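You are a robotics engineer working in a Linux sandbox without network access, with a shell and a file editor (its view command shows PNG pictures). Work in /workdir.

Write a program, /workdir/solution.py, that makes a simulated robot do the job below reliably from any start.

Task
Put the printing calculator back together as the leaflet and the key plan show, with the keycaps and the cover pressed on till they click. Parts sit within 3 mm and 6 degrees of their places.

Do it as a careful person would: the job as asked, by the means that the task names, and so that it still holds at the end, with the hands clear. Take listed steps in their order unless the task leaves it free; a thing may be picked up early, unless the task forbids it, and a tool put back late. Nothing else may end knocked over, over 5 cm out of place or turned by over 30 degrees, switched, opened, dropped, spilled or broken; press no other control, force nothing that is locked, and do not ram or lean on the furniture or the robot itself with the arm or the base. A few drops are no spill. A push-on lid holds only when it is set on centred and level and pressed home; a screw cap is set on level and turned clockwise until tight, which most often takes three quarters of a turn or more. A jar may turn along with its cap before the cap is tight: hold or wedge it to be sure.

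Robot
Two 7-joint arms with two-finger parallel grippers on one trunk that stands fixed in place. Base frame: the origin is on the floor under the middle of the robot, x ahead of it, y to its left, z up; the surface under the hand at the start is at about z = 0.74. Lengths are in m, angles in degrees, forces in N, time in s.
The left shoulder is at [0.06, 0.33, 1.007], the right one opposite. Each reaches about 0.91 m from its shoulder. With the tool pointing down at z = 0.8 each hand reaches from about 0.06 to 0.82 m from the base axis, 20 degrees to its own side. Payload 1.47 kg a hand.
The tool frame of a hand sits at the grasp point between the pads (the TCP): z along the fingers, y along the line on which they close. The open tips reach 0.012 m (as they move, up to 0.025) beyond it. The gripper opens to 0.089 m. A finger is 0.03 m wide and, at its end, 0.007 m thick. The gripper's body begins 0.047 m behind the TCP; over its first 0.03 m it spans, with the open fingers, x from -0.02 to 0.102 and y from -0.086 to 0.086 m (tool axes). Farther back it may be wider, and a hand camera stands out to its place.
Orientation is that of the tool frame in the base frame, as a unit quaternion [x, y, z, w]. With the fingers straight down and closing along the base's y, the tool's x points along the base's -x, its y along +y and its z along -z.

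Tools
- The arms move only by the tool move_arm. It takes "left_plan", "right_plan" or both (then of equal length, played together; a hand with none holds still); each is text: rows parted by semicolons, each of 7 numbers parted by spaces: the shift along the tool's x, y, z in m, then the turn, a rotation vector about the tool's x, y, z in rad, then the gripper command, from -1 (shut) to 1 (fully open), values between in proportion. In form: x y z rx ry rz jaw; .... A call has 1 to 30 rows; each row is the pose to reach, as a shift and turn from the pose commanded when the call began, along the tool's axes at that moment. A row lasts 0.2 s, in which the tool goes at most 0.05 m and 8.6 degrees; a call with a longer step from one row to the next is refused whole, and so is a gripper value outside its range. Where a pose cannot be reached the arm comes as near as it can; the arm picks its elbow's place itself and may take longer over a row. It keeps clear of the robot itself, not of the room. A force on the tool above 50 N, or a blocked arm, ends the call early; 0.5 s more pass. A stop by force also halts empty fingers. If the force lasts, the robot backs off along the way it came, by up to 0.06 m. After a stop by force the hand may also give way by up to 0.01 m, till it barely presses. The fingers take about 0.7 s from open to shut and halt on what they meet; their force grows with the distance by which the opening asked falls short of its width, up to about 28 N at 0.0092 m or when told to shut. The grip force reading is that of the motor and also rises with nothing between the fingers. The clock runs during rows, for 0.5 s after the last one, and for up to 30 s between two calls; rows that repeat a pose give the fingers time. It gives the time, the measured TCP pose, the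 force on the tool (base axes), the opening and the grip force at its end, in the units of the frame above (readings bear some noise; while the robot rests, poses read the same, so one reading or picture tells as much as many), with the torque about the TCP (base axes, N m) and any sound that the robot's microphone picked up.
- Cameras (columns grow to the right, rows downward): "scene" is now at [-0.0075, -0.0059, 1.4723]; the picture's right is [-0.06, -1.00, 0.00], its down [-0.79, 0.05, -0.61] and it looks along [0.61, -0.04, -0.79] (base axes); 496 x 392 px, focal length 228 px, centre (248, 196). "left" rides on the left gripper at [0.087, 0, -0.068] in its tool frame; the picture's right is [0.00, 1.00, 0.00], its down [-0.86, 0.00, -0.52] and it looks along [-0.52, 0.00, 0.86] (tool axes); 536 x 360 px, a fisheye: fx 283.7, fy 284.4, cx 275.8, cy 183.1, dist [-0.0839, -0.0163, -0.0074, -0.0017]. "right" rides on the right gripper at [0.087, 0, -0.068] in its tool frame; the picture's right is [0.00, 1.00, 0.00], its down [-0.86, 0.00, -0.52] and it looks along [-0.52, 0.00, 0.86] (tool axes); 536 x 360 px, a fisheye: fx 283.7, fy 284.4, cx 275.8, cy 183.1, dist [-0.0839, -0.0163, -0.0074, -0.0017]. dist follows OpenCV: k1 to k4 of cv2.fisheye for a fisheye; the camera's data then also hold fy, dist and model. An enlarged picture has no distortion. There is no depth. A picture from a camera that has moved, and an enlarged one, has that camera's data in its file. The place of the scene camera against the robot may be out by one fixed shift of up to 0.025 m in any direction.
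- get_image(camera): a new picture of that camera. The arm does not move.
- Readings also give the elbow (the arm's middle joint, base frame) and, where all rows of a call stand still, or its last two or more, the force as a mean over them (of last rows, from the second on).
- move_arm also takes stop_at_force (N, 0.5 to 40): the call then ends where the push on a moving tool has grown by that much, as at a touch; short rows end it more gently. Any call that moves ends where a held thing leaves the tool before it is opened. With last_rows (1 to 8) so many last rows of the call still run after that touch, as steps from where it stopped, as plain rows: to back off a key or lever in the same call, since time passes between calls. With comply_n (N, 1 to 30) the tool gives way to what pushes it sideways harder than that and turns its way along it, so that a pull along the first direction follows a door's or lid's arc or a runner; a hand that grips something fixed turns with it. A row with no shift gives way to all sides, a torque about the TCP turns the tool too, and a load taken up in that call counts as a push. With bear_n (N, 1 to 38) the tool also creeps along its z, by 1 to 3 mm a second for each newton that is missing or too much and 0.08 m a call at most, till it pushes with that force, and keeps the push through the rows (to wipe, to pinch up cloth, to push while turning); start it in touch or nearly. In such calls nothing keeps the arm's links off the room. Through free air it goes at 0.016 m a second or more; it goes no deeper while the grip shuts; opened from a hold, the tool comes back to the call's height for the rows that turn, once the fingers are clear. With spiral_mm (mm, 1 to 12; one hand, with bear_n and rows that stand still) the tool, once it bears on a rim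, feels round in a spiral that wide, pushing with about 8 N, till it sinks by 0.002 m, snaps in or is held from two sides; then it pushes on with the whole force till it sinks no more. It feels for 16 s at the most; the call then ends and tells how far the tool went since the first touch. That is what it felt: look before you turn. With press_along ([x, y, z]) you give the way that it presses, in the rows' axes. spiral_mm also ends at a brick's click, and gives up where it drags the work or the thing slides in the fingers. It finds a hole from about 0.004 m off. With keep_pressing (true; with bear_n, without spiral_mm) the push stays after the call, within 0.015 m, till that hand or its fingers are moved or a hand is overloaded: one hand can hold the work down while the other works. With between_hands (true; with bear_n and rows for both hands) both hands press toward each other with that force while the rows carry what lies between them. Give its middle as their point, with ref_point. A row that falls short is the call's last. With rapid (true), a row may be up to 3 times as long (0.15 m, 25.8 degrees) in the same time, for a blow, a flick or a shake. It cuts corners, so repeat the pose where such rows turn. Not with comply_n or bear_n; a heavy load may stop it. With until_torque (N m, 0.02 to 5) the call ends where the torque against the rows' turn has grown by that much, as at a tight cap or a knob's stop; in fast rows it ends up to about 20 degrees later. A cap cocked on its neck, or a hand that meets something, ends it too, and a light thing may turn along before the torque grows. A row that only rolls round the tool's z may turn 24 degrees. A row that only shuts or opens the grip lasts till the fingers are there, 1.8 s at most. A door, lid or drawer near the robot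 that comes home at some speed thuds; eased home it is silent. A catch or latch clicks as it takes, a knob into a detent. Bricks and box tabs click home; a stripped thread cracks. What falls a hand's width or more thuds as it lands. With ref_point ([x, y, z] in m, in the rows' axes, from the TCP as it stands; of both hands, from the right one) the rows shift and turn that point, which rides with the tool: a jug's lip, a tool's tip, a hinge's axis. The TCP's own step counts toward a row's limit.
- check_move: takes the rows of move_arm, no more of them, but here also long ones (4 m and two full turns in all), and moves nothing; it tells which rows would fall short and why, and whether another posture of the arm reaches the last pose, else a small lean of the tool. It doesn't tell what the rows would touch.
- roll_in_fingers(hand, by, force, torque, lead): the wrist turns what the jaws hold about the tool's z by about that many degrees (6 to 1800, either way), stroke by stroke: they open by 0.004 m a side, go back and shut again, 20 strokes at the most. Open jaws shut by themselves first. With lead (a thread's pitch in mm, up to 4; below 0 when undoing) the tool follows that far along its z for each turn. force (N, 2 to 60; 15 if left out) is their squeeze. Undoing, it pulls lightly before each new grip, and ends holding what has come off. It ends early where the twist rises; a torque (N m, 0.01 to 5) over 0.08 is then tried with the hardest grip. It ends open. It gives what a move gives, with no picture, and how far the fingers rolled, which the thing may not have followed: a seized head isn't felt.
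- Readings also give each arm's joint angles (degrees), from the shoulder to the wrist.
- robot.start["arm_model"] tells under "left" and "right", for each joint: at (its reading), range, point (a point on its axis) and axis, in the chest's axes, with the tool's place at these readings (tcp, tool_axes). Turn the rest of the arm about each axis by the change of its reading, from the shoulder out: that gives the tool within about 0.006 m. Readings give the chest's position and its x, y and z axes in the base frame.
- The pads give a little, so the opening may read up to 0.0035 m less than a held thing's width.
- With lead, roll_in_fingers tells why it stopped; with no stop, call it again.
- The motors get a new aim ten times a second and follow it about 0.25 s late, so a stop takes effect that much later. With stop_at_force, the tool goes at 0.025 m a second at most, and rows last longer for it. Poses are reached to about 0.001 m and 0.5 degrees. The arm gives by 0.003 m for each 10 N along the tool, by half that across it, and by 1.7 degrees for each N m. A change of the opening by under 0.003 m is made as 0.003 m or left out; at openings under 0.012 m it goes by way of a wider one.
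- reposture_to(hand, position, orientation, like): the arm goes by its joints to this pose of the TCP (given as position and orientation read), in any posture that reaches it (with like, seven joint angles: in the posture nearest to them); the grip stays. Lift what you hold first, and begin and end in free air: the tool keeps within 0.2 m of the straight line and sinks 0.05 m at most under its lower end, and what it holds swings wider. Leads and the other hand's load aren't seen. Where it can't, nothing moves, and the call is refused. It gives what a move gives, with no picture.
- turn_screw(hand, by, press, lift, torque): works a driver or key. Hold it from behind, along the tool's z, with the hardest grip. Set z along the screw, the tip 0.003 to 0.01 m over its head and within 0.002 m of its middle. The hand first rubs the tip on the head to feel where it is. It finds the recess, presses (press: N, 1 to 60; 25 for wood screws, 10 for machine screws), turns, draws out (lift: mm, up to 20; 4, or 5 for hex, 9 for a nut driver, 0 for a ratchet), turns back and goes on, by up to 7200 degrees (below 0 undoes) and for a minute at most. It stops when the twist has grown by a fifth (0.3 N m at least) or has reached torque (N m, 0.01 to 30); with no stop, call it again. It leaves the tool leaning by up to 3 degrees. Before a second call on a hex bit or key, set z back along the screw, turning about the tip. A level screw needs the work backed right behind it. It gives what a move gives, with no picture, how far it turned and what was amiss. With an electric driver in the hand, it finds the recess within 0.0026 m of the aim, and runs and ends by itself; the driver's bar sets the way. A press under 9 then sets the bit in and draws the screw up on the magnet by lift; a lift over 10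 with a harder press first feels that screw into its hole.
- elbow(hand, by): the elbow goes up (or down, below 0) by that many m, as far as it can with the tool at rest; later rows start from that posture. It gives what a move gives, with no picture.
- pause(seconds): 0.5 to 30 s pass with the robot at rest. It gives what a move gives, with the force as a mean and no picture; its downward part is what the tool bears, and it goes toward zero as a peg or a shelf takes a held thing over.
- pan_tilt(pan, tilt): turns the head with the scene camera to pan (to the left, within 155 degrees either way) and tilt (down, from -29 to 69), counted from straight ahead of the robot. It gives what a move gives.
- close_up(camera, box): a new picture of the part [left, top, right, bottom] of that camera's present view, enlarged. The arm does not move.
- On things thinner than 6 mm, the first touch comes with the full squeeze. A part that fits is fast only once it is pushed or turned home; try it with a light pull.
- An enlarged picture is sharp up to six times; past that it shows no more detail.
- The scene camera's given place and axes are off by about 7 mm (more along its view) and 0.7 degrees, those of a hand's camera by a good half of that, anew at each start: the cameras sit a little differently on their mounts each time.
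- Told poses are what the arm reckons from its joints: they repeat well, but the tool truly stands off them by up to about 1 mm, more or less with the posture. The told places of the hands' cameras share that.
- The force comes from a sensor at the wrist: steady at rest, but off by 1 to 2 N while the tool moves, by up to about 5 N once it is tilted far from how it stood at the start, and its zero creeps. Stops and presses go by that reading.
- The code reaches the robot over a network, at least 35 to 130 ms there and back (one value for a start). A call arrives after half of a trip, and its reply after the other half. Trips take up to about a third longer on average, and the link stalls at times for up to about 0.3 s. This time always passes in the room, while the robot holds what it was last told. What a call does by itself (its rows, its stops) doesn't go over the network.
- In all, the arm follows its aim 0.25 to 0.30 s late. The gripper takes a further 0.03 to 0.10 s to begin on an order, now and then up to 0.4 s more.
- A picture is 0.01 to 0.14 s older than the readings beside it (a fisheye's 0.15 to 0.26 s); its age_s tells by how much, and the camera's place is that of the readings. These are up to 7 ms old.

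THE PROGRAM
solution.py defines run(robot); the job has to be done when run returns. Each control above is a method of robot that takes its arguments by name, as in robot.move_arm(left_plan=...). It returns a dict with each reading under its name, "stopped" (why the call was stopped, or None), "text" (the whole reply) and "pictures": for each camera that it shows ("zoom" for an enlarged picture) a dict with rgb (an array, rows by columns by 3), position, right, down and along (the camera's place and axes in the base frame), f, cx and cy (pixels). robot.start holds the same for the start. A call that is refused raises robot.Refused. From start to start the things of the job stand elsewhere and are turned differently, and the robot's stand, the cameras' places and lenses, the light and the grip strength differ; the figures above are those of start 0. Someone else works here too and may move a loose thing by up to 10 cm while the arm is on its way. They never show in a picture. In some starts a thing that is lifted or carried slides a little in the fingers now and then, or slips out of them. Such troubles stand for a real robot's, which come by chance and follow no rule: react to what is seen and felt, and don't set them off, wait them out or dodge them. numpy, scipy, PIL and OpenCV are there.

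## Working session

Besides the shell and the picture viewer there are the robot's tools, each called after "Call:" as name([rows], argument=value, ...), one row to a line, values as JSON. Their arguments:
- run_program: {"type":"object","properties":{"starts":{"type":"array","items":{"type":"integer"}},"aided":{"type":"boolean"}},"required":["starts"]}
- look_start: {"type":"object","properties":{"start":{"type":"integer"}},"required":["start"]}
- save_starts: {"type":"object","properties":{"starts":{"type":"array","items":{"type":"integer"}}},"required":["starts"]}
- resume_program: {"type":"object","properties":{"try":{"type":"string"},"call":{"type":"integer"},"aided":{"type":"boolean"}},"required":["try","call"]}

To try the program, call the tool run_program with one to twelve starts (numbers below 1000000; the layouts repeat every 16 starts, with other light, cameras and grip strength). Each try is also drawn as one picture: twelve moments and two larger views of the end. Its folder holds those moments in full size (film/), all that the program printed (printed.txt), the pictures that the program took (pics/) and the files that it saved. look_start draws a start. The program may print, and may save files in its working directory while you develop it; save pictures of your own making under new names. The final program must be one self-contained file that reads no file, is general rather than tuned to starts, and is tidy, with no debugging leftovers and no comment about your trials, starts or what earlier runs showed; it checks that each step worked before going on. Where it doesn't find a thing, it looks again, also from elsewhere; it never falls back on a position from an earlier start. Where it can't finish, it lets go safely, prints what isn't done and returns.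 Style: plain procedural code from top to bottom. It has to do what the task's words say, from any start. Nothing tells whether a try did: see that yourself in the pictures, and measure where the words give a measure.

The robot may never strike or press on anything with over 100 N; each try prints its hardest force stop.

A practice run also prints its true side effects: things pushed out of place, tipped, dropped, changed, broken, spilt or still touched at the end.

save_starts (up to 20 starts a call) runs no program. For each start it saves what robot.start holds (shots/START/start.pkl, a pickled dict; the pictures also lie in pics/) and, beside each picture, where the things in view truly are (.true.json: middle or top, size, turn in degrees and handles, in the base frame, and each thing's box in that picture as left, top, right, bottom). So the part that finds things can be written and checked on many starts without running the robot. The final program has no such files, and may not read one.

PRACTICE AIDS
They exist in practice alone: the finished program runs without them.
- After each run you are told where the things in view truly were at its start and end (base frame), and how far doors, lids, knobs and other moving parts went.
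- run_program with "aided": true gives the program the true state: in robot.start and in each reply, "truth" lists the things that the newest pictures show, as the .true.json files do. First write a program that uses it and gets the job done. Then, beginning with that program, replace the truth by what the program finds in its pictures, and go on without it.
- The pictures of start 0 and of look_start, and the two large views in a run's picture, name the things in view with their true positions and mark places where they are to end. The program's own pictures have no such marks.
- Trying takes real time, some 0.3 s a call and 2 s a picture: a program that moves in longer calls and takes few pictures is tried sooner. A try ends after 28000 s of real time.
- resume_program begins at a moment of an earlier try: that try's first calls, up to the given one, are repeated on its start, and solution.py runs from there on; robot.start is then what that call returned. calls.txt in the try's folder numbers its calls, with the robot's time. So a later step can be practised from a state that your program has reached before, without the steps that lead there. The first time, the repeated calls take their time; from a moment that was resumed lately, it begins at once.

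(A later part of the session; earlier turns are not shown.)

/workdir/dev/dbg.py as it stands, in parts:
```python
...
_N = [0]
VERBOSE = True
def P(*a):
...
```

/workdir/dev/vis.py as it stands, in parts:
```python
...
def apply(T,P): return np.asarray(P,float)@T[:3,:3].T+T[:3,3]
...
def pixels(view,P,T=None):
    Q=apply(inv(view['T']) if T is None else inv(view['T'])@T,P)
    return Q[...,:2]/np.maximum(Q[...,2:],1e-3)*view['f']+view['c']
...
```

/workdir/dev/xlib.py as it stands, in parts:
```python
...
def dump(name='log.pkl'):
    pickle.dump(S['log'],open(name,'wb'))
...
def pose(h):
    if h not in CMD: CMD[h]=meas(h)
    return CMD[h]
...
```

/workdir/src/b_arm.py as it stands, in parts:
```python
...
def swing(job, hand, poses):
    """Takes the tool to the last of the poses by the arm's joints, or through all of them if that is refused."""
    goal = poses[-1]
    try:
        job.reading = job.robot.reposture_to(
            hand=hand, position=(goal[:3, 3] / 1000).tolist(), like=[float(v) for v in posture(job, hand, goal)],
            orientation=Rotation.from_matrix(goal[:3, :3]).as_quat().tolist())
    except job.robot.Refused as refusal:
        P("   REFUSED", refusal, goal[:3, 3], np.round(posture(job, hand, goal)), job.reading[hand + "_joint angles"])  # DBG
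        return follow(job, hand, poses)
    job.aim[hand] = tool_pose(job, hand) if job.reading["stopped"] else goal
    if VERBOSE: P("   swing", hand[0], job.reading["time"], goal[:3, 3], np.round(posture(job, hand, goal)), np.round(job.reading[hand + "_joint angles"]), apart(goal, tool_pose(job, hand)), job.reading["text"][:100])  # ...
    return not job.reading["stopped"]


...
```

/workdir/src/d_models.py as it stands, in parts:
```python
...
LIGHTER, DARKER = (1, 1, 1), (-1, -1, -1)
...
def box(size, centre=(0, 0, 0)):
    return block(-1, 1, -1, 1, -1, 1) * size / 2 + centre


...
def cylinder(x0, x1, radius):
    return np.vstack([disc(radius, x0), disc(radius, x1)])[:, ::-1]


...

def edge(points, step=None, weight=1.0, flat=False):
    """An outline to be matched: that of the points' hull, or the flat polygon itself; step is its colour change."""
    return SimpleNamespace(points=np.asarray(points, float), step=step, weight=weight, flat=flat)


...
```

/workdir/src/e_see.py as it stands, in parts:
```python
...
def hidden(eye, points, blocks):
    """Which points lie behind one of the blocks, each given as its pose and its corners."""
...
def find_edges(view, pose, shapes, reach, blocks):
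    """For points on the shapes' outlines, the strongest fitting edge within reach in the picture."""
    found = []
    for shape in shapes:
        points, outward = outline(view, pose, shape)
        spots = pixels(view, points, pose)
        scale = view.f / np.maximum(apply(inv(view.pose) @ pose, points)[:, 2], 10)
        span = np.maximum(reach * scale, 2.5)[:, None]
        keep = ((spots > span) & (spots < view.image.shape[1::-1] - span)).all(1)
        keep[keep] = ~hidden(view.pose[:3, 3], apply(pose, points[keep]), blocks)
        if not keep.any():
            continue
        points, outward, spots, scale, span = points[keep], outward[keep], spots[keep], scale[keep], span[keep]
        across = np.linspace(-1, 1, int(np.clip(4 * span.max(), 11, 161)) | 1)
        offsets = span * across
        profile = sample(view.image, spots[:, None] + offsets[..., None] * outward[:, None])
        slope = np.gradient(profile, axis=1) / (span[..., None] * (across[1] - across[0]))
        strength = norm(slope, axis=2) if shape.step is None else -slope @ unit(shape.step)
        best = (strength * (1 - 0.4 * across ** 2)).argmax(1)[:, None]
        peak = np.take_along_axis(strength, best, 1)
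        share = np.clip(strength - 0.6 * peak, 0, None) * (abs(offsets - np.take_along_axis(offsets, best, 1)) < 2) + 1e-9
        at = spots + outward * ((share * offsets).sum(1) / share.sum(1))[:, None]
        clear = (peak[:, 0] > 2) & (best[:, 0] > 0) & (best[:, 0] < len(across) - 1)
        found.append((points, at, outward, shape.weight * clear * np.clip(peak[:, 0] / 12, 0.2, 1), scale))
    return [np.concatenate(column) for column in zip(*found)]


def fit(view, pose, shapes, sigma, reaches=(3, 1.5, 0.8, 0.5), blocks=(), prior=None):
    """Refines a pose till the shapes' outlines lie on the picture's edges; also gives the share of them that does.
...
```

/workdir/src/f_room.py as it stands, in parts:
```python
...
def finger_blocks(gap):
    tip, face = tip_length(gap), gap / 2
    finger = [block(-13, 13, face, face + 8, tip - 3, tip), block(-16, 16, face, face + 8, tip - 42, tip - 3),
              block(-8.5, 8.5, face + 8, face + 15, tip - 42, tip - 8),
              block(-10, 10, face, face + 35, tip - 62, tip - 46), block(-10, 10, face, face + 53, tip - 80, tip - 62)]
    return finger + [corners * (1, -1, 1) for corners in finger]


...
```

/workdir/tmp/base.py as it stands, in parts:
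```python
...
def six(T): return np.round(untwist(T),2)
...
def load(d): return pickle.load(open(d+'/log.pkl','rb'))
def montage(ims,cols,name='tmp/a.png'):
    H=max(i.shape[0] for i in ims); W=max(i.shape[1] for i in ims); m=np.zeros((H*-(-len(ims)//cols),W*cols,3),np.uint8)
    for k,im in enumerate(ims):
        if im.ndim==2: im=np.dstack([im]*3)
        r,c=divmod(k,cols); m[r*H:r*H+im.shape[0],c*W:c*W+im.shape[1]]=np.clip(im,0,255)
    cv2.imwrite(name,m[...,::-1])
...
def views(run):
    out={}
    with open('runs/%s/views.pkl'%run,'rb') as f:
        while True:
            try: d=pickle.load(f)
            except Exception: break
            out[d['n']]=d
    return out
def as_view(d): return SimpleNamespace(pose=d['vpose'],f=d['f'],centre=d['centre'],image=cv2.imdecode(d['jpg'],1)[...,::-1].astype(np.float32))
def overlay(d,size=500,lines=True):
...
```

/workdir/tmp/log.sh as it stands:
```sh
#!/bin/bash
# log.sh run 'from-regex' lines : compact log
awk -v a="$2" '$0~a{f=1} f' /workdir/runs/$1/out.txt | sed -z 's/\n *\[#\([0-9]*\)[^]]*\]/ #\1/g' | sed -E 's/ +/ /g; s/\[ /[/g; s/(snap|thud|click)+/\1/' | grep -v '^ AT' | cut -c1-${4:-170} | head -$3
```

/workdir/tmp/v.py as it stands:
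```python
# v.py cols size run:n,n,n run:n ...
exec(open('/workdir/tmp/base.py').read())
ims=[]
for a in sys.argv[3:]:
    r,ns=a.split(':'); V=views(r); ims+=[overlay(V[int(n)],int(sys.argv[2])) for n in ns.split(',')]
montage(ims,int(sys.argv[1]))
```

```bash
cd /workdir; grep -c swing runs/015_start1[89]/out.txt; grep REFUSED runs/015_start1[89]/out.txt | cut -c1-300; grep swing runs/015_start18/out.txt | sed -E 's/ +/ /g; s/([0-9]\.[0-9]{2})[0-9]+/\1/g' | cut -c1-150 | head -30; tmp/log.sh 015_start18 '=====' 100 200| grep -v swing
```

```text
runs/015_start18/out.txt:82
runs/015_start19/out.txt:76
runs/015_start18/out.txt:   REFUSED it found no way there; nothing moved [360.82 321.35 955.  ] [-15. -49.   0. 165.   0.  49. 105.] [3.2, 2.8, 23.2, 152.0, -16.9, -19.9, 136.1]
 swing l 1.9 [ 313.4 409.15 1029.2 ] [ -17. -43. 0. 143. 0. 80. -127.] [ -17. -43. -0. 143. -0. 80. -127.] (0.60, 0.18) time: 1.9
 swing l 3.5 [ 230. 580. 1010.] [-56. -35. 0. 141. 0. 74. -90.] [-56. -35. -0. 141. -0. 74. -90.] (0.71, 0.26) time: 3.5
 swing r 7.5 [ 298.99 -357.32 1039.65] [ -6. -48. 0. 144. 0. 85. -116.] [ -7. -48. 1. 144. 0. 84. -116.] (1.66, 0.07) time: 7.5
 swing r 10.2 [ 230. -580. 1010.] [-56. -35. 0. 141. 0. 74. -90.] [-55. -35. -0. 141. -0. 74. -90.] (0.80, 0.07) time: 10.2
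 swing l 17.6 [334.65 352.02 976.19] [ -7. -43. 0. 152. 0. 69. -101.] [ -6. -42. 0. 152. 2. 69. -103.] (0.69, 0.18) time: 17.6
 swing l 19.9 [424.36 156.62 947.21] [ 25. -16. 0. 138. 0. 52. -111.] [ 25. -15. 0. 138. 2. 52. -112.] (0.89, 0.32) time: 19.9
 swing l 21.4 [514.06 -38.79 918.23] [ 39. 18. 0. 104. 0. 49. -120.] [ 37. 18. 2. 104. -1. 49. -119.] (0.44, 0.31) time: 21.4
 swing l 26.3 [493.23 -9.66 905.24] [ 39. 8. 0. 144. 0. -17. -30.] [ 44. 8. -2. 143. 16. -17. -44.] (0.28, 0.16) time: 26.3
 swing l 30.4 [588.18 -47.98 928.07] [36. 30. 0. 84. 0. 57. -0.] [35. 30. 1. 84. -0. 57. 0.] (0.91, 0.13) time: 30.4
 swing l 34.1 [591.32 -3.18 924.54] [32. 26. 0. 92. 0. 54. 60.] [32. 26. 0. 92. 0. 54. 60.] (0.82, 0.14) time: 34.1
 swing l 40.7 [491.63 62.71 900. ] [ 30. 2. 0. 153. 0. -20. 121.] [ 4. 3. 22. 152. -18. -20. 137.] (0.73, 0.06) time: 40.7
 swing l 53.6 [ 230. 580. 1010.] [-56. -35. 0. 141. 0. 74. 90.] [-56. -35. -0. 141. -0. 74. 90.] (0.30, 0.14) time: 53.6
 swing r 57.8 [ 394.65 -322.97 962.72] [ -1. -29. 0. 146. 0. 60. 15.] [ 1. -29. -0. 146. 2. 60. 13.] (1.36, 0.14) time: 57.8
 swing r 60.9 [559.31 -65.94 915.45] [ 28. 15. 0. 109. 0. 47. 120.] [ 27. 15. 0. 109. 0. 48. 120.] (0.35, 0.23) time: 60.9
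 swing r 65.2 [524.2 -72.01 903.43] [ 28. 5. 0. 148. 0. -18. 30.] [ 22. 5. 3. 148. -14. -18. 43.] (0.68, 0.15) time: 65.2
 swing r 69.7 [594.97 0.29 925.21] [32. 26. 0. 91. 0. 54. 0.] [31. 26. 1. 91. -0. 54. 0.] (0.54, 0.22) time: 69.7
 swing r 76.1 [554.03 19.42 921.48] [ 36. 22. 0. 98. 0. 51. -60.] [ 35. 22. 1. 98. -1. 51. -59.] (0.39, 0.27) time: 76.1
 swing r 80.2 [456.44 -47.56 900. ] [ 37. -1. 0. 157. 0. -20. -121.] [ 34. -0. 9. 156. 22. -22. -140.] (0.34, 0.26) time: 80.2
 swing r 86.1 [ 343.22 -313.78 955. ] [ -13. -56. 0. 168. 0. 51. -105.] [ 2. -57. -7. 168. 9. 51. -112.] (0.49, 0.20) time: 86.1
 swing r 88.1 [ 230. -580. 1010.] [-56. -35. 0. 141. 0. 74. -90.] [-56. -35. -0. 141. 0. 74. -90.] (0.58, 0.34) time: 88.1
 swing r 100.5 [ 425.71 -461.9 952.38] [-24. -25. 0. 148. 0. 43. -43.] [-19. -25. -3. 148. 5. 42. -46.] (0.62, 0.32) time: 100.5
 swing r 102.3 [ 603.63 -354.54 900. ] [ -3. 5. 0. 135. 0. 11. -0.] [ -3. 6. 1. 134. -1. 12. 1.] (1.02, 0.43) time: 102.3
 swing r 107.7 [ 735.12 -359.14 900. ] [ -2. 27. 0. 104. 0. 20. -0.] [ -3. 27. 1. 104. -1. 20. 1.] (0.93, 0.28) time: 107.7
 swing r 112.5 [ 700.41 -203.22 900. ] [ 11. 23. 0. 110. 0. 18. -0.] [ 11. 23. 0. 110. -1. 18. 1.] (0.44, 0.23) time: 112.5
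 swing r 117.9 [ 451.37 -402.69 958.24] [-15. -22. 0. 144. 0. 46. 0.] [-10. -22. -2. 144. 6. 46. -5.] (1.04, 0.21) time: 117.9
 swing r 119.6 [ 230. -580. 1010.] [-56. -35. 0. 141. 0. 74. 1.] [-55. -35. -1. 141. -0. 74. 1.] (1.36, 0.45) time: 119.6
 swing l 123.3 [406.66 415.59 971.92] [-19. -29. 0. 145. 0. 55. 59.] [-15. -29. -2. 145. 6. 55. 54.] (1.01, 0.18) time: 123.3
 swing l 124.8 [583.32 251.17 933.85] [ 7. 2. 0. 128. 0. 31. 28.] [ 1. 2. 7. 128. 7. 32. 22.] (0.35, 0.39) time: 124.8
 swing l 126.4 [740.36 105.03 900. ] [18. 34. 0. 92. 0. 25. 0.] [18. 34. 1. 92. -0. 25. 0.] (0.60, 0.17) time: 126.4
 swing l 131.9 [770.65 200.81 900. ] [10. 35. 0. 90. 0. 26. 0.] [11. 36. -1. 90. 2. 26. -1.] (0.68, 0.14) time: 131.9
===== platen 0 173.3
 plan platen right cost 1.0 [-0. 0. 20.04 0. 180. 0. ] [610. -60.] [592. 59.] [632.16 13.21 783.86]
left_position: [0.2304, 0.5797, 1.0103]
left_orientation: [0.875, 0.485, 0.0, 0.001]
lef
left_position: [0.2308, 0.5794, 1.0103]
left_orientation: [0.875, 0.485, 0.0, 0.001]
lef
 located platen score 0.84 share 0.76 likeness 1.00 [732.36 -196.28 747.96 -0. 0. 131.25] off [-0.54 0.24 -0.02] False #18
 down short -0.1 r t 186.3 err [0.14 -0.02 -0.09] 0.08 F [0.3, 0.2, 0.0] gap 0.0237 q [12, 57, -1, 63, 1, 60, 60]
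 shut r t 187.5 err [0.14 -0.12 0.11] 0.02 F [0.3, 0.0, 0.1] gap 0.0161 q [12, 57, -1, 63, 1, 60, 60]
 lifted r t 189.4 err [0.34 -0.12 0.21] 0.08 F [-0.1, 0.4, -0.3] gap 0.0161 q [12, 54, -1, 62, 1, 64, 60]
left_position: [0.2305, 0.5797, 1.0103]
left_orientation: [0.875, 0.485, 0.0, 0.001]
lef
 arrived r t 196.0 err [0.15 -0.32 0.1 ] 0.05 F [0.0, 0.3, -0.6] gap 0.0161 q [30, 47, 1, 69, -1, 64, -59]
 held platen share 0.65 (8.0, 8.0) change [0.1 -0.05 0.54 0. 1.73 0.06] #19
 calc share 0.76 change [-0.18 -0.14 0.11 -0.09 -0.16 -0.06] #20
 held platen share 0.61 (8.0, 8.0) change [2.09 0.09 1.74 0. 3.18 0.08] #21
 calc share 0.68 change [0.07 0.46 0.23 -0.03 -0.05 -0.01] #22
 trial [0. 0.] short 0.7 r t 205.0 err [0.25 -0.02 0.74] 0.20 F [0.0, 0.2, 0.4] gap 0.0161 q [33, 52, -1, 65, -4, 65, -56]
 calc share 0.68 change [0.1 0.07 -0.03 -0.02 -0.07 0.03] #23
 seated platen share 0.69 [-0. -0.49 0.02 0. 0.1 -0.27] #24
===== cartridge 0 207.7
 plan cartridge left cost 4.5 [1.77 0. 28.12 -0. -160. -0. ] [600. 22.] [571. -63.] [632.78 -54.7 781.72]
left_position: [0.2305, 0.5796, 1.0103]
left_orientation: [0.875, 0.485, 0.0, 0.001]
lef
left_position: [0.2301, 0.5799, 1.0104]
left_orientation: [0.875, 0.485, 0.0, 0.001]
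lef
left_position: [0.2301, 0.58, 1.0104]
left_orientation: [0.875, 0.485, 0.0, 0.001]
left_
left_position: [0.42, 0.4093, 0.9715]
left_orientation: [0.981, 0.187, 0.06, 0.012]
left
left_position: [0.6098, 0.2398, 0.9322]
left_orientation: [0.991, 0.047, 0.123, 0.004]
l
left_position: [0.7727, 0.0933, 0.8998]
left_orientation: [0.985, 0.004, 0.173, 0.0]
lef
 located cartridge score 0.71 share 0.98 likeness 1.00 [773.98 93.34 750.34 0.01 0. 0.72] off [-0.65 0.23 -0.64] False #25
 down short -0.4 l t 230.2 err [-0.2 -0.01 -0.36] 0.29 F [0.0, 0.1, 0.1] gap 0.0385 q [22, 57, -4, 68, -7, 36, 26]
 shut l t 231.7 err [-0.2 -0.01 -0.36] 0.23 F [-0.3, 0.7, 0.3] gap 0.0 q [22, 57, -4, 68, -6, 36, 26]
 FAILED cartridge
===== cartridge 1 234.9
left_position: [0.5828, 0.2631, 0.9381]
left_orientation: [0.985, 0.129, 0.114, 0.014]
l
left_position: [0.3926, 0.4337, 0.977]
left_orientation: [0.933, 0.356, 0.052, 0.018]
le
left_position: [0.2293, 0.5797, 1.0108]
left_orientation: [0.758, 0.653, 0.002, 0.003]
l
 calculator found 0.9102844638949672
survey: kept ['cover', 'roll', '8', '.', '9', '00', '6', '0', '3', '4', '1', '7', '5'] leads [('cartridge', [726.0, 128.0]), ('cap', [686.0, 122.0]), ('2', [696.0, 122.0]), ('cartridge', [774.0, 93.0]
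left_position: [0.4534, 0.3437, 0.9522]
left_orientation: [0.982, 0.133, 0.119, 0.059]
l
left_position: [0.6537, 0.1339, 0.9003]
left_orientation: [0.956, -0.154, 0.246, 0.039]

 located 2 score 0.95 share 0.94 likeness 0.99 [695.48 121.81 747.47 -0. 0. 86.21] off [8.98 -0.69 -0.03] False #27
 located cartridge score 0.96 share 0.98 likeness 1.00 [726.12 128.21 750.88 0. -0.03 1.15] off [0.62 -0.29 -0.22] False #28
 plan cartridge left cost 1.0 [-0. 0. 25. 0. 180. 0.] [620. 18.] [615. -56.] [632.32 -54.9 781.29]
left_position: [0.7257, 0.1282, 0.9001]
left_orientation: [1.0, 0.011, 0.0, 0.001]
left_
 located cartridge score 0.37 share 0.90 likeness 1.00 [725.93 128.37 750.67 0.01 0.01 -178.89] off [-0.18 0.16 -0.21] False #29
 down short 0.6 l t 267.8 err [-0.23 -0.26 0.63] 0.20 F [0.3, 0.2, -0.1] gap 0.0377 q [17, 60, 0, 58, 0, 63, 18]
 shut l t 269.1 err [-0.23 -0.26 0.83] 0.20 F [0.0, 0.4, 0.1] gap 0.0299 q [17, 60, 0, 58, 0, 63, 18]
 lifted l t 271.0 err [0.17 -0.36 0.33] 0.20 F [0.2, 0.2, -0.1] gap 0.0299 q [17, 56, 0, 56, 0, 68, 18]
left_position: [0.6319, -0.0541, 0.8992]
left_orientation: [0.711, -0.703, -0.001, -0.00
 arrived l t 277.4 err [0.13 0.25 -0.22] 0.38 F [-0.1, 0.6, -0.5] gap 0.0299 q [33, 53, 1, 58, -1, 68, -55]
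 held cartridge share 0.87 (0.0, 0.0) change [-0.74 0.61 0.87 0.34 0.08 0.22] #30
 calc share 0.79 change [1.27 0.55 -0.27 0.03 -0.06 -0.27] #31
 held cartridge share 0.85 (0.0, 0.0) change [0.03 -0. 0.08 -0.1 -0.06 0.12] #32
 calc share 0.74 change [0.01 -0.18 0.11 -0.01 -0.03 0.03] #33
 trial [0. 0.] short 5.3 l t 282.9 err [0. 0. 0.] 0.00 F [0.2, 0.3, -0.4] gap 0.0299 STOP q [33, 56, 2, 58, -2, 66, -55]
 trial [0.9 0. ] short 6.3 l t 287.6 err [0. 0. 0.] 0.00 F [-0.3, 0.1, 0.1] gap 0.0299 STOP q [33, 56, 2, 58, -1, 66, -55]
```

```bash
cd /workdir; sed -i 's/, job.reading\["text"\]\[:100\])  # DBG/)  # DBG/' src/b_arm.py; sed -i 's/^VERBOSE = True/VERBOSE = False/' dev/dbg.py; for s in 16 17 18 19 20 21 22 23 24 25 26 27; do echo "== $s"; tmp/log.sh 014_start$s '=====' 2000 | grep -E 'held (platen|roll|cover|cartr)' | sed -E 's/ held //; s/share //; s/change.*#/#/' | tr '\n' ';' | cut -c1-600; echo; done
```

```text
== 16
platen 0.69 (8.0, 8.0) #19;platen 0.62 (8.0, 8.0) #21;cartridge 0.87 (0.0, 0.0) #26;cartridge 0.87 (0.0, 0.0) #28;cover 0.93 (0.0, 0.0) #33;cover 0.91 (0.0, 0.0) #35;roll 0.58 (8.0, 8.0) #40;roll 0.65 (8.0, 8.0) #42;

== 17
platen 0.65 (8.0, 8.0) #19;platen 0.61 (8.0, 8.0) #21;cartridge 0.88 (0.0, 0.0) #26;cartridge 0.88 (0.0, 0.0) #28;cover 0.89 (0.0, 0.0) #33;cover 0.91 (0.0, 0.0) #35;roll 0.79 (0.0, 0.0) #40;roll 0.76 (0.0, 0.0) #42;

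== 18
platen 0.67 (8.0, 8.0) #28;platen 0.66 (8.0, 8.0) #30;cartridge 0.91 (0.0, 0.0) #35;cartridge 0.77 (0.0, 0.0) #37;

== 19
platen 0.79 (0.0, 0.0) #19;platen 0.73 (0.0, 0.0) #21;

== 20
platen 0.77 (-6.0, 8.0) #22;platen 0.75 (0.0, 0.0) #24;cartridge 0.88 (0.0, 0.0) #29;cartridge 0.88 (0.0, 0.0) #31;cover 0.97 (0.0, 0.0) #36;cover 0.98 (0.0, 0.0) #38;roll 0.63 (8.0, 8.0) #43;roll 0.71 (0.0, 0.0) #45;roll 0.50 (8.0, 8.0) #49;roll 0.50 (8.0, 8.0) #52;roll 0.50 (8.0, 8.0) #55;roll 0.50 (8.0, 8.0) #58;roll 0.62 (8.0, 8.0) #61;roll 0.65 (8.0, 8.0) #65;

== 21
platen 0.63 (8.0, 8.0) #19;platen 0.58 (8.0, 8.0) #21;cartridge 0.90 (0.0, 0.0) #26;cartridge 0.90 (0.0, 0.0) #28;cover 0.86 (0.0, 0.0) #33;cover 0.88 (0.0, 0.0) #35;roll 0.72 (-4.0, 6.0) #40;roll 0.56 (8.0, 8.0) #42;

== 22
platen 0.69 (8.0, 8.0) #31;platen 0.74 (0.0, 0.0) #33;cartridge 0.97 (0.0, 0.0) #39;cartridge 0.95 (0.0, 0.0) #41;cover 0.68 (8.0, 8.0) #46;cover 0.76 (0.0, 0.0) #48;

== 23
platen 0.62 (8.0, 8.0) #19;platen 0.56 (8.0, 8.0) #21;cartridge 0.90 (0.0, 0.0) #26;cartridge 0.89 (0.0, 0.0) #28;cover 0.90 (0.0, 0.0) #33;cover 0.91 (0.0, 0.0) #35;roll 0.75 (0.0, 0.0) #41;roll 0.61 (8.0, 8.0) #43;

== 24
platen 0.62 (8.0, 8.0) #19;platen 0.62 (8.0, 8.0) #21;cartridge 0.91 (0.0, 0.0) #26;cartridge 0.94 (0.0, 0.0) #28;cover 0.91 (0.0, 0.0) #33;cover 0.91 (0.0, 0.0) #35;roll 0.73 (0.0, 0.0) #40;roll 0.66 (8.0, 8.0) #42;

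== 25
platen 0.64 (8.0, 8.0) #19;platen 0.57 (8.0, 8.0) #21;cartridge 0.86 (0.0, 0.0) #26;cartridge 0.89 (0.0, 0.0) #28;cover 0.90 (0.0, 0.0) #33;cover 0.87 (0.0, 0.0) #35;roll 0.74 (0.0, 0.0) #40;roll 0.56 (8.0, 8.0) #42;

== 26
platen 0.63 (8.0, 8.0) #19;platen 0.61 (8.0, 8.0) #21;cartridge 0.93 (0.0, 0.0) #26;cartridge 0.90 (0.0, 0.0) #28;cover 0.90 (0.0, 0.0) #33;cover 0.90 (0.0, 0.0) #35;

== 27
platen 0.57 (8.0, 8.0) #19;platen 0.50 (8.0, 8.0) #21;platen 0.58 (8.0, 8.0) #24;platen 0.50 (8.0, 8.0) #26;platen 0.63 (8.0, 8.0) #29;platen 0.64 (8.0, 8.0) #31;platen 0.63 (8.0, 8.0) #33;cartridge 0.85 (0.0, 0.0) #38;cartridge 0.86 (0.0, 0.0) #40;cover 0.89 (0.0, 0.0) #45;cover 0.89 (0.0, 0.0) #47;roll 0.70 (8.0, 8.0) #52;roll 0.71 (0.0, -2.0) #62;roll 0.65 (8.0, 8.0) #64;
```

```bash
cd /workdir; timeout 100 python tmp/v.py 3 560 014_start27:19,21,52 014_start20:43,49,52 014_start16:21,40,42
```

```text
(no output)
```

View /workdir/tmp/a.png

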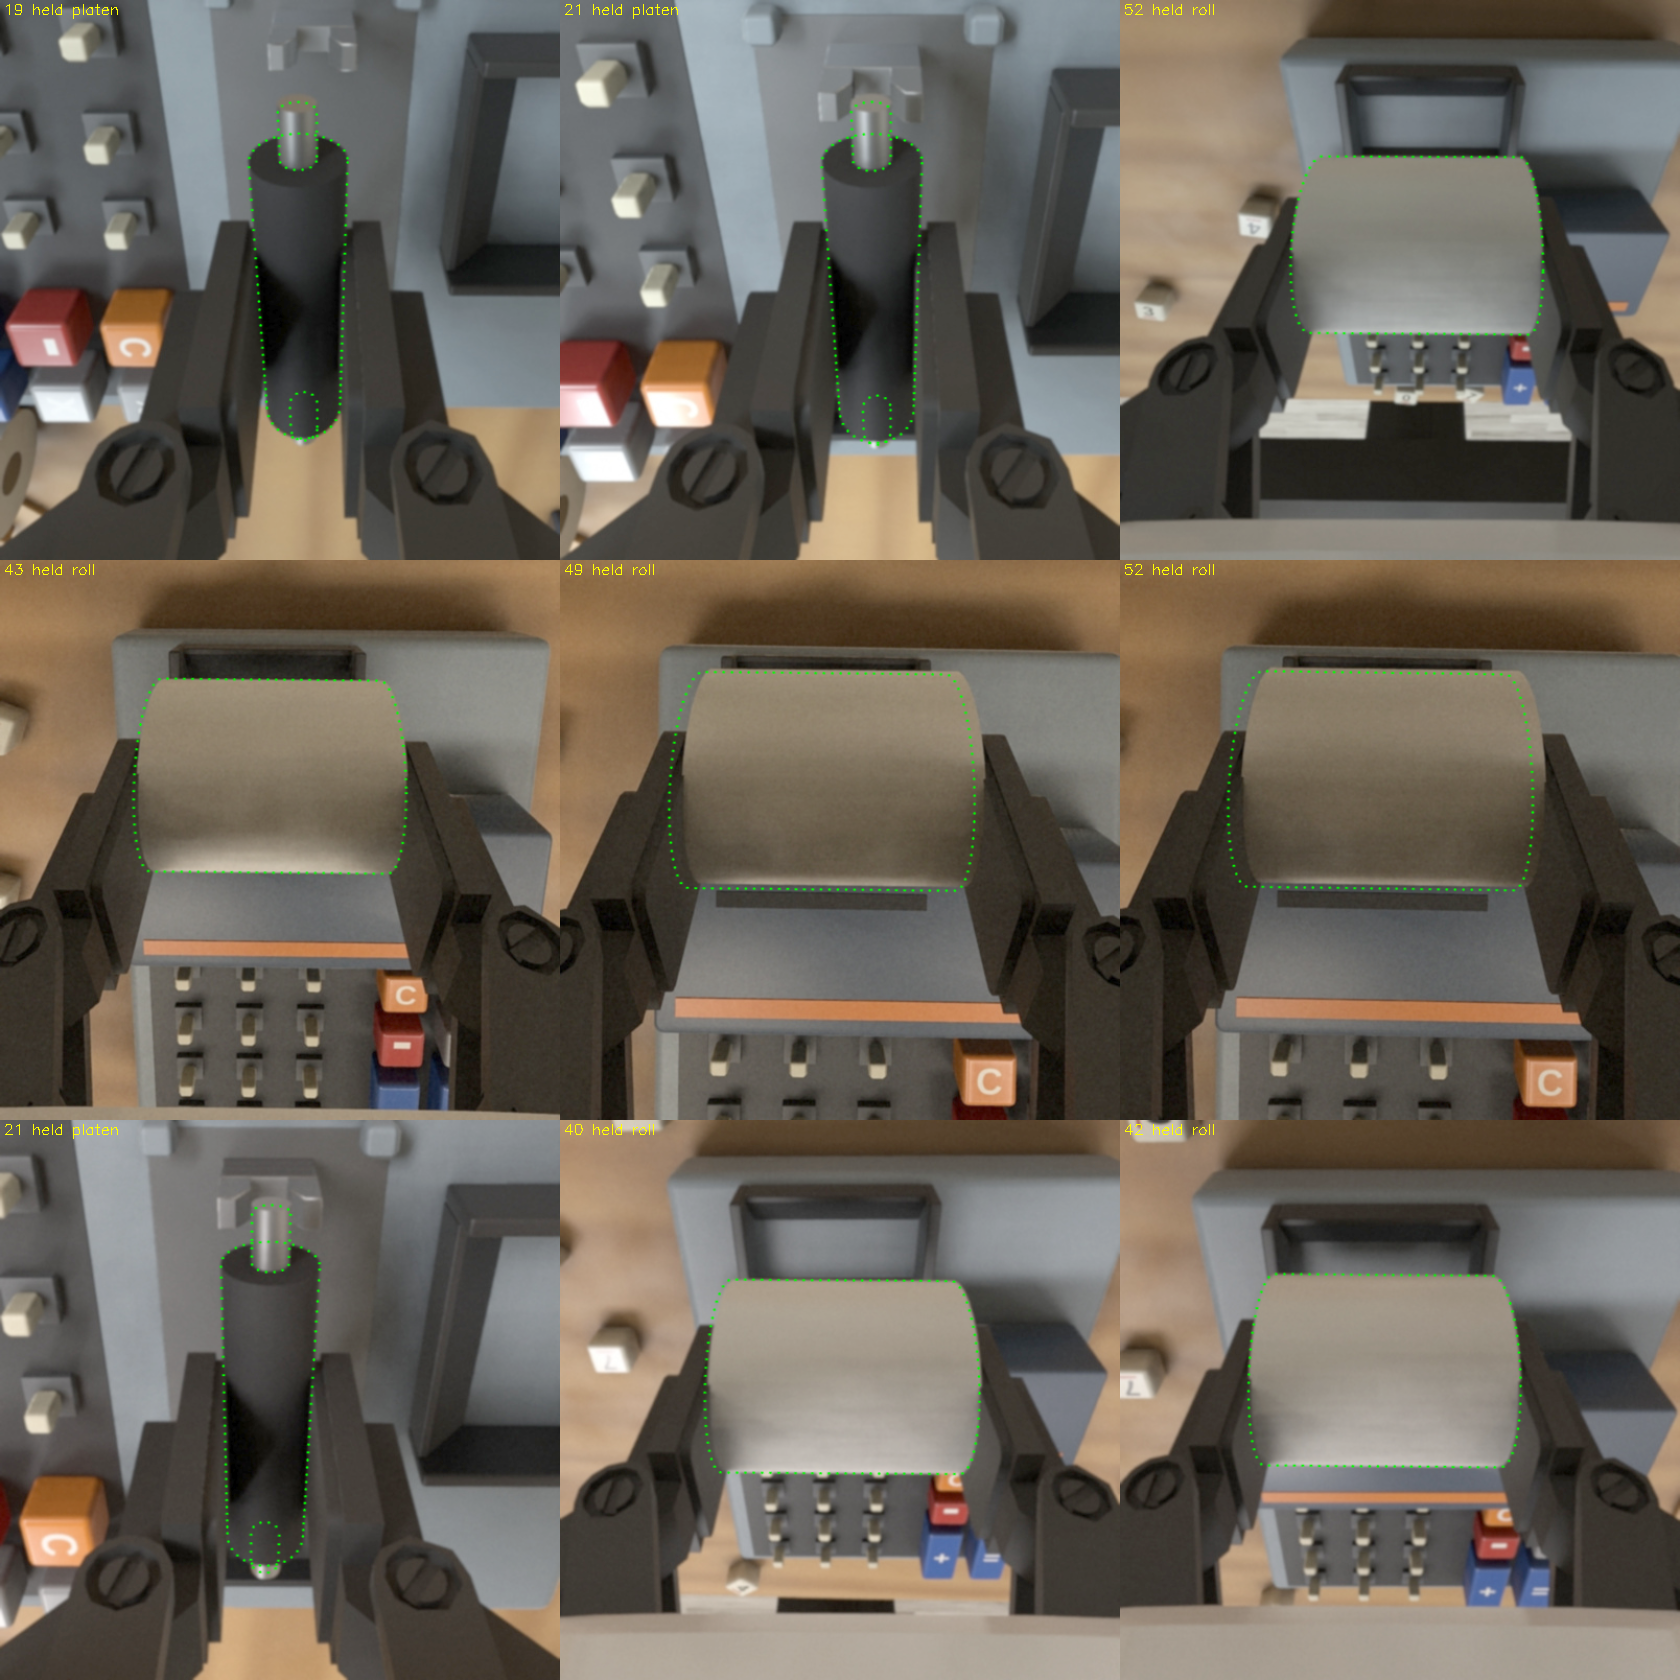

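```bash
cd /workdir; python - <<'E'
import json
for t in json.load(open('shots/7/pics/000_scene.true.json'))['things'][:5]: print({k:v for k,v in t.items() if k!='box'})
E
grep -E "calibrated|scene mount" runs/014_start20/out.txt; tmp/log.sh 014_start20 '===== roll' 60 200
```

```text
{'name': 'printing calculator', 'centre': [0.515, -0.059, 0.765], 'size': [0.17, 0.244, 0.051], 'yaw': -94.0, 'tilt': 0, 'foot_top_z': [0.74, 0.791]}
{'name': 'platen roller', 'centre': [0.696, -0.147, 0.748], 'size': [0.082, 0.016, 0.016], 'yaw': -122.0, 'tilt': 0, 'foot_top_z': [0.74, 0.756]}
{'name': 'ink cartridge', 'centre': [0.592, -0.205, 0.751], 'size': [0.026, 0.03, 0.022], 'yaw': 81.0, 'tilt': 0, 'foot_top_z': [0.74, 0.762]}
{'name': 'tally roll', 'centre': [0.712, -0.306, 0.764], 'size': [0.057, 0.048, 0.048], 'yaw': 167.0, 'tilt': 0, 'foot_top_z': [0.74, 0.788]}
{'name': 'number keycap', 'centre': [0.463, 0.064, 0.747], 'size': [0.018, 0.018, 0.015], 'yaw': 62.0, 'tilt': 0, 'foot_top_z': [0.74, 0.755]}
calibrated left 24 5 [  0.3   -2.61   0.66   0.18   0.03   0.22 696.92 -72.78 -89.68  -0.13] 1.965025300312675 [0.72 0.75 1.03 0.72 0.27 0.32]
calibrated right 27 5 [ -0.62  -0.96   3.79   0.05  -0.12  -0.41 696.95 -73.58 -89.58  -0.03] 0.9293906751041786 [0.34 0.23 0.52 0.47 0.34 0.19]
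scene mount [ 9.52  9.55 -7.03  0.14  0.44  0.59]
===== roll 0 299.0
 plan roll right cost 3.3 [0. 6.2 22.08 116.4 -116.4 20.53] [392. 69.] [626. -24.] [789. -48.84 793.95]
 located roll score 0.78 share 0.97 likeness 1.00 [534.46 -295.01 764.5 -0.02 0. 160.86] off [-0.3 -0.01 0.19] False #42
 down short 0.1 r t 308.0 err [0.64 -0.53 0.07] 0.33 F [0.0, 0.1, -0.5] gap 0.0648 snap
 shut r t 309.7 err [0.64 -0.53 0.17] 0.33 F [0.1, -0.1, -0.4] gap 0.0569 snap
 lifted r t 311.5 err [1.24 -0.33 -0.23] 0.33 F [-0.2, 0.1, -1.3] gap 0.0569 snap
 arrived r t 318.4 err [0.28 0.36 -0.24] 0.07 F [-0.3, 0.4, -1.3] gap 0.0569 snap
 held roll share 0.63 (8.0, 8.0) change [-0.21 1.34 3.05 0.23 0. 0.26] #43
 calc share 0.52 change [-0.18 0.07 -0.01 0.02 -0.09 -0.1 ] #44
 held roll share 0.71 (0.0, 0.0) change [-0.05 0.49 0.15 -0.09 -0. -0.06] #45
 calc share 0.41 change [-0.02 -0.01 -0.07 -0.01 -0.04 0.02] #46
 put down r t 328.8 err [0.19 -0.39 -0.52] 0.31 F [0.1, 0.0, -1.1] gap 0.0569 
 FAILED roll
===== roll 1 335.2
 calculator found 0.9408602150537635
survey: kept ['roll', '5', '2', '.', '7', '3', '1', '0', '9', '00', '4', '8', '6'] leads [] #47
 plan roll right cost 3.3 [0. 10.13 22.75 110.4 -110.4 29.58] [402. 66.] [590. -28.] [788.65 -48.88 794.06]
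 located roll score 0.77 share 0.96 likeness 1.00 [533.52 -297.34 764.83 3.55 21.03 159.73] off [-0.94 -2.33 0.33] False #48
 down short -0.4 r t 353.9 err [0.92 -0.32 -0.4 ] 0.32 F [-0.3, 0.1, -0.2] gap 0.0631 
 shut r t 355.6 err [1.02 -0.32 -0.2 ] 0.31 F [-0.3, -0.2, -0.2] gap 0.0569 
 lifted r t 357.4 err [0.42 -0.62 0.3 ] 0.27 F [-0.2, 0.1, -1.3] gap 0.0569 
 arrived r t 364.3 err [0.01 0.15 -0.36] 0.42 F [-0.3, 0.6, -1.4] gap 0.0569 
 held roll share 0.50 (8.0, 8.0) change False #49
 put down r t 372.4 err [0.3 -0.5 -0.2] 0.16 F [0.1, 0.0, -1.3] gap 0.0569 
 FAILED roll
===== roll 2 378.8
 calculator found 0.9301075268817204
survey: kept ['roll', '5', '2', '.', '7', '0', '3', '1', '9', '00', '4', '6', '8'] leads [('cap', [848.0, 106.0])] #50
 plan roll right cost 3.3 [-0. -10.13 22.75 -110.4 -110.4 -29.58] [401. 67.] [590. -28.] [788.65 -48.87 794.1 ]
 located roll score 0.79 share 0.96 likeness 1.00 [534.94 -298.13 764.75 7. 41.79 155.95] off [1.42 -0.8 -0.08] False #51
 down short -0.5 r t 397.6 err [0.92 -0.63 -0.52] 0.44 F [0.1, 0.3, -0.7] gap 0.066 
 shut r t 399.8 err [1.02 -0.63 -0.32] 0.42 F [-0.4, 0.4, -0.6] gap 0.0569 
 lifted r t 401.4 err [1.42 -0.83 -0.12] 0.42 F [-0.3, -0.1, -1.5] gap 0.0569 
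 arrived r t 408.5 err [0.12 0.44 -0.55] 0.38 F [-0.4, 0.7, -1.5] gap 0.0569 
 held roll share 0.50 (8.0, 8.0) change False #52
 put down r t 416.6 err [0.9 -0.4 -0.3] 0.37 F [-0.1, 0.5, -0.9] gap 0.0569 
 FAILED roll
===== roll 3 423.0
 calculator found 0.9354838709677419
survey: kept ['roll', '5', '2', '.', '7', '0', '1', '3', '9', '00', '4', '6', '8'] leads [('cap', [848.0, 106.0])] #53
 plan roll right cost 3.3 [-0. -6.2 22.08 -116.4 -116.4 -20.53] [393. 69.] [625. -24.] [788.64 -48.88 794.09]
 located roll score 0.82 share 0.97 likeness 1.00 [536.7 -298.71 764.54 -0. 0. 161.11] off [1.76 -0.58 -0.21] False #54
 down short -0.3 r t 441.5 err [0.9 -0.13 -0.28] 0.21 F [-0.3, 0.4, -0.9] gap 0.0631 
 shut r t 443.3 err [1. -0.13 0.02] 0.21 F [-0.2, 0.3, -0.6] gap 0.0569 
 lifted r t 445.1 err [0.8 -0.23 -0.18] 0.21 F [-0.3, 0.3, -1.3] gap 0.0569 
 arrived r t 451.9 err [0.04 0.54 -0.95] 0.32 F [-0.3, 0.5, -1.7] gap 0.0569 
 held roll share 0.50 (8.0, 8.0) change False #55
 put down r t 459.9 err [0.7 -0.1 -0.4] 0.20 F [-0.4, 0.6, -1.2] gap 0.0569 
 FAILED roll
===== roll 4 466.6
 calculator found 0.9408602150537635
survey: kept ['roll', '5', '2', '.', '7', '3', '0', '1', '9', '00', '4', '6', '8'] leads [] #56
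 plan roll right cost 3.8 [0. 14.11 22.73 104.09 -104.09 37.89] [387. 72.] [607. -26.] [788.65 -48.89 794.08]
 located roll score 0.85 share 0.97 likeness 1.00 [538.18 -299.3 764.48 -14.88 2.42 -19.21] off [1.48 -0.58 -0.06] False #57
 down short 0.2 r t 484.9 err [0.85 -0.32 0.17] 0.30 F [-0.1, 0.4, -0.5] gap 0.066 
 shut r t 486.7 err [0.85 -0.42 0.37] 0.30 F [-0.1, 0.3, -0.4] gap 0.0569 
 lifted r t 488.5 err [1.25 -0.32 -0.33] 0.30 F [-0.2, 0.3, -1.2] gap 0.0569 
 arrived r t 495.4 err [0.37 0.61 -0.83] 0.16 F [-0.6, 0.3, -1.5] gap 0.0569 
 held roll share 0.50 (8.0, 8.0) change False #58
 put down r t 503.6 err [0.8 -0.4 0. ] 0.30 F [-0.5, 0.1, -1.6] gap 0.0569 
```

```bash
cd /workdir; python - <<'E'
import re,numpy as np,glob
np.set_printoptions(precision=2,suppress=True,linewidth=200)
for f in sorted(glob.glob('runs/01[45]_*/out.txt')):
    L=open(f).read().split('\n'); D={}; first=False
    for l in L:
        m=re.match(r'\s+plan (\S+) (\S+)',l)
        if m: hand=m.group(2); first=True
        m=re.match(r'\s+held (\S+) share (\S+) .*change \[(.*)\]',l)
        if m and first:
            first=False; D.setdefault((hand,m.group(1) if len(m.group(1))>2 else 'cap'),[]).append(np.array(m.group(3).split(),float))
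    print(f[5:16],' '.join('%s%s:%s'%(h[0],k[:4],np.median(v,0)[:3].round(1)) for (h,k),v in sorted(D.items())))
E
```

```text
014_start16 lcap:[ 0.3 -0.1 -0.1] rcart:[-1.5 -0.2  0.2] rcove:[-0.8 -1.6 -0.1] rplat:[ 0.6 -0.3 -1.5] rroll:[-0.8  2.2 -0.6]
014_start17 lcap:[ 0.3 -0.4 -0.5] rcap:[-0.1  0.2 -0.1] rcart:[ 0.6 -0.6  0.2] rcove:[ 0.4 -1.4 -0.5] rplat:[ 1.  -0.8  0.9] rroll:[-0.8 -1.3  0. ]
014_start18 lcart:[-0.7 -0.8  0.8] lplat:[-0.   0.   0.9]
014_start19 rplat:[-0.5 -1.1  1. ]
014_start20 rcart:[-1.4 -0.6  0.3] rcove:[-0.3  0.   0.2] rplat:[-2.5 -1.2  0.7] rroll:[ 1.2  1.3 -0.4]
014_start21 lcap:[ 0.8  0.9 -0.6] rcap:[ 1.  -1.  -0.6] rcart:[-0.1 -0.4  1.1] rcove:[ 0.  -1.4  0.4] rplat:[-0.1 -0.1  1. ] rroll:[-1.2 -2.2  0.1]
014_start22 rcart:[-1.5 -0.6  0.4] rcove:[ 0.   1.  -2.3] rplat:[-0.2 -0.8  0.2]
014_start23 rcap:[-0.3  0.9 -0.4] rcart:[-1.2  0.3  0.8] rcove:[ 0.1 -0.2 -0.4] rplat:[-2.9  0.2  0.2] rroll:[-0.6 -1.2  0.1]
014_start24 rcart:[-1.5 -0.1  0.8] rcove:[-1.7  0.2 -0.7] rplat:[-0.1  0.2  0.8] rroll:[ 1.1 -0.2  0.1]
014_start25 lcap:[ 0.4  0.  -0.3] rcart:[-0.1  0.1  0.3] rcove:[ 0.6 -0.7  0.1] rplat:[-2.5 -0.9  0.6] rroll:[-0.3 -0.6  0.4]
014_start26 rcart:[-0.7 -1.   0.4] rcove:[ 1.1 -1.  -0.5] rplat:[-1.9 -1.2  0.6]
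014_start27 lcap:[ 0.1  0.5 -0.4] rcap:[ 0.7  0.1 -0.4] rcart:[-0.6 -1.7  1.2] rcove:[-0.5 -1.7  0.5] rplat:[ 1.7 -1.5  0.8] rroll:[-1.5 -1.3  0.1]
015_start18 lcap:[ 0.5 -0.  -0.4] lcart:[-0.7  0.6  0.9] rcove:[ 1.5 -0.3 -0.8] rplat:[ 0.1 -0.   0.5] rroll:[-1.  -0.8 -0.1]
015_start19 lcap:[ 0.7 -0.2 -0.5] lcart:[-0.8 -0.1  0.8] lroll:[-0.2  0.1 -0.6] rcove:[-0.   0.  -0.3] rplat:[-0.5 -0.2  1. ]
```

```bash
cd /workdir; cat > tmp/h1.py <<'E'
exec(open('/workdir/tmp/base.py').read())
ims=[]
for r,n in (('014_start16',21),('014_start25',19),('015_start18',21)):
    d=views(r)[n]; v=as_view(d); tool=d['extra']; print(v.image.shape,v.f,six(inv(tool)@d['pose']))
    o=overlay(d,v.image.shape[1]*1)
    for x in (-38,38):
        c=pixels(v,np.array([[x,0,0.]]),d['pose'])[0]
        k=o.shape[1]/v.image.shape[1]
        ims.append(cv2.resize(cv2.getRectSubPix(o,(160,160),tuple(float(a) for a in c*k)),None,fx=3,fy=3,interpolation=cv2.INTER_CUBIC))
montage(ims,2)
E
timeout 100 python tmp/h1.py
```

```text
(536, 536, 3) 634.8 [  1.06  -0.58  21.28  -0.44 179.63  -0.1 ]
(536, 536, 3) 609.2 [ -2.63  -1.01  20.66 179.98   0.31  -2.54]
(536, 536, 3) 624.8 [   2.      0.07   22.42    0.18 -175.1    -0.  ]
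```

View /workdir/tmp/a.png

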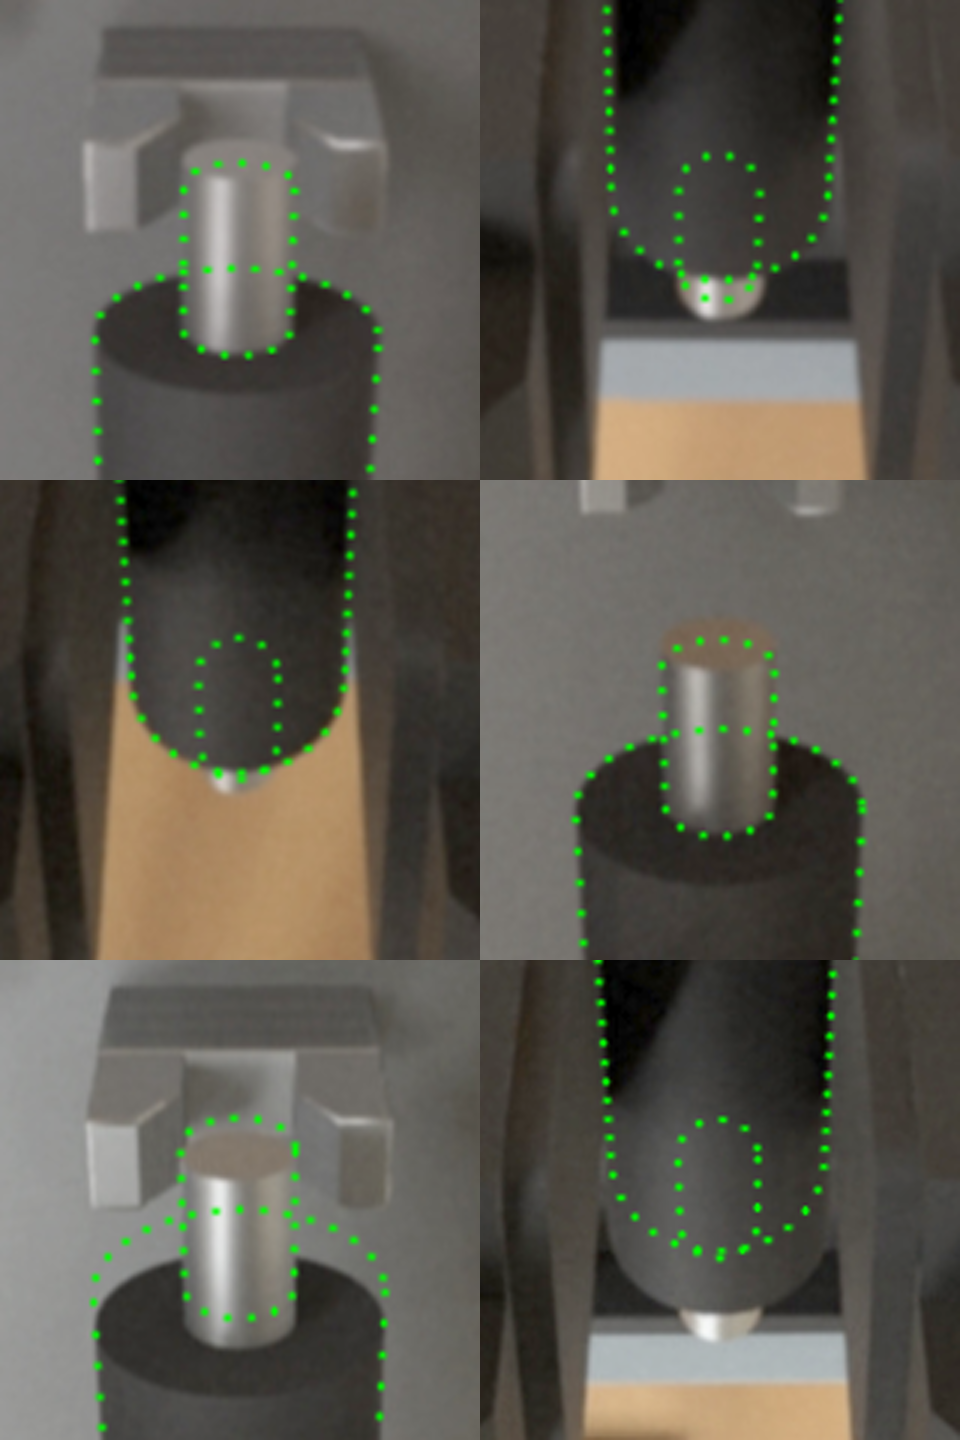

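```bash
cd /workdir; python - <<'E'
p='src/d_models.py'; s=open(p).read()
s=s.replace('''def edge(points, step=None, weight=1.0, flat=False):
    """An outline to be matched: that of the points' hull, or the flat polygon itself; step is its colour change."""
    return SimpleNamespace(points=np.asarray(points, float), step=step, weight=weight, flat=flat)''','''def edge(points, step=None, weight=1.0, flat=False, behind=()):
    """An outline to be matched: that of the points' hull, or the flat polygon itself.

    step is its change of colour, and behind lists the blocks of the same thing that may hide it.
    """
    return SimpleNamespace(points=np.asarray(points, float), step=step, weight=weight, flat=flat, behind=behind)''')
open(p,'w').write(s)
p='src/e_see.py'; s=open(p).read()
s=s.replace('''        keep[keep] = ~hidden(view.pose[:3, 3], apply(pose, points[keep]), blocks)''','''        keep[keep] = ~hidden(view.pose[:3, 3], apply(pose, points[keep]), [*blocks, *((pose, own) for own in shape.behind)])''')
open(p,'w').write(s)
E
cat > tmp/h2.py <<'E'
exec(open('/workdir/tmp/base.py').read())
D=[]
for r in sorted(glob.glob('runs/01[45]_*')):
    V=views(r[5:]); D+=[(r,d) for d in V.values() if d['tag'] in('held platen','locate platen','seated platen')]
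pickle.dump(D,open('tmp/platen.pkl','wb'))
core=[box((63,14,14))]
for B,L in [(32.3,41.2),(32.3,42.5),(32.3,43),(32.3,43.5),(32,42.5),(32,43),(32.6,43)]:
    E=[edge(cylinder(-B,B,8),DARKER),edge(cylinder(B,L,3),None,1,behind=core),edge(cylinder(-L,-B,3),None,1,behind=core)]
    R={}
    for r,d in D[::2]:
        v=as_view(d); t=d['tag'].split()[0]
        bl=[(d['extra'],c) for c in finger_blocks(16)] if t=='held' else []
        p,s=fit(v,d['pose'],E,(3,3,3,0.01,5,5),(3,1.5,0.8,0.5),bl)
        R.setdefault(t,[]).append((s,p[2,3] if t!='held' else (inv(d['extra'])@p)[2,3],np.degrees(p[2,0])))
    print(B,L,{k:np.median(v,0).round(2).tolist() for k,v in R.items()},flush=True)
E
timeout 500 python tmp/h2.py
```

```text
32.3 41.2 {'locate': [0.79, 747.46, 0.13], 'held': [0.73, 22.01, -0.06], 'seated': [0.75, 783.41, -0.66]}
32.3 42.5 {'locate': [0.82, 747.48, -0.09], 'held': [0.75, 22.25, -0.19], 'seated': [0.77, 783.22, -1.37]}
32.3 43 {'locate': [0.81, 747.52, 0.18], 'held': [0.75, 21.57, -0.09], 'seated': [0.74, 783.3, -1.63]}
32.3 43.5 {'locate': [0.78, 747.56, 0.09], 'held': [0.7, 21.69, -0.04], 'seated': [0.76, 783.42, -1.97]}
32 42.5 {'locate': [0.81, 747.32, 0.62], 'held': [0.71, 21.9, -0.45], 'seated': [0.75, 783.42, -1.2]}
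32 43 {'locate': [0.79, 747.43, 0.77], 'held': [0.69, 21.87, -0.35], 'seated': [0.73, 783.52, -1.43]}
32.6 43 {'locate': [0.8, 747.62, 0.2], 'held': [0.74, 22.12, -0.09], 'seated': [0.75, 783.34, -1.12]}
```

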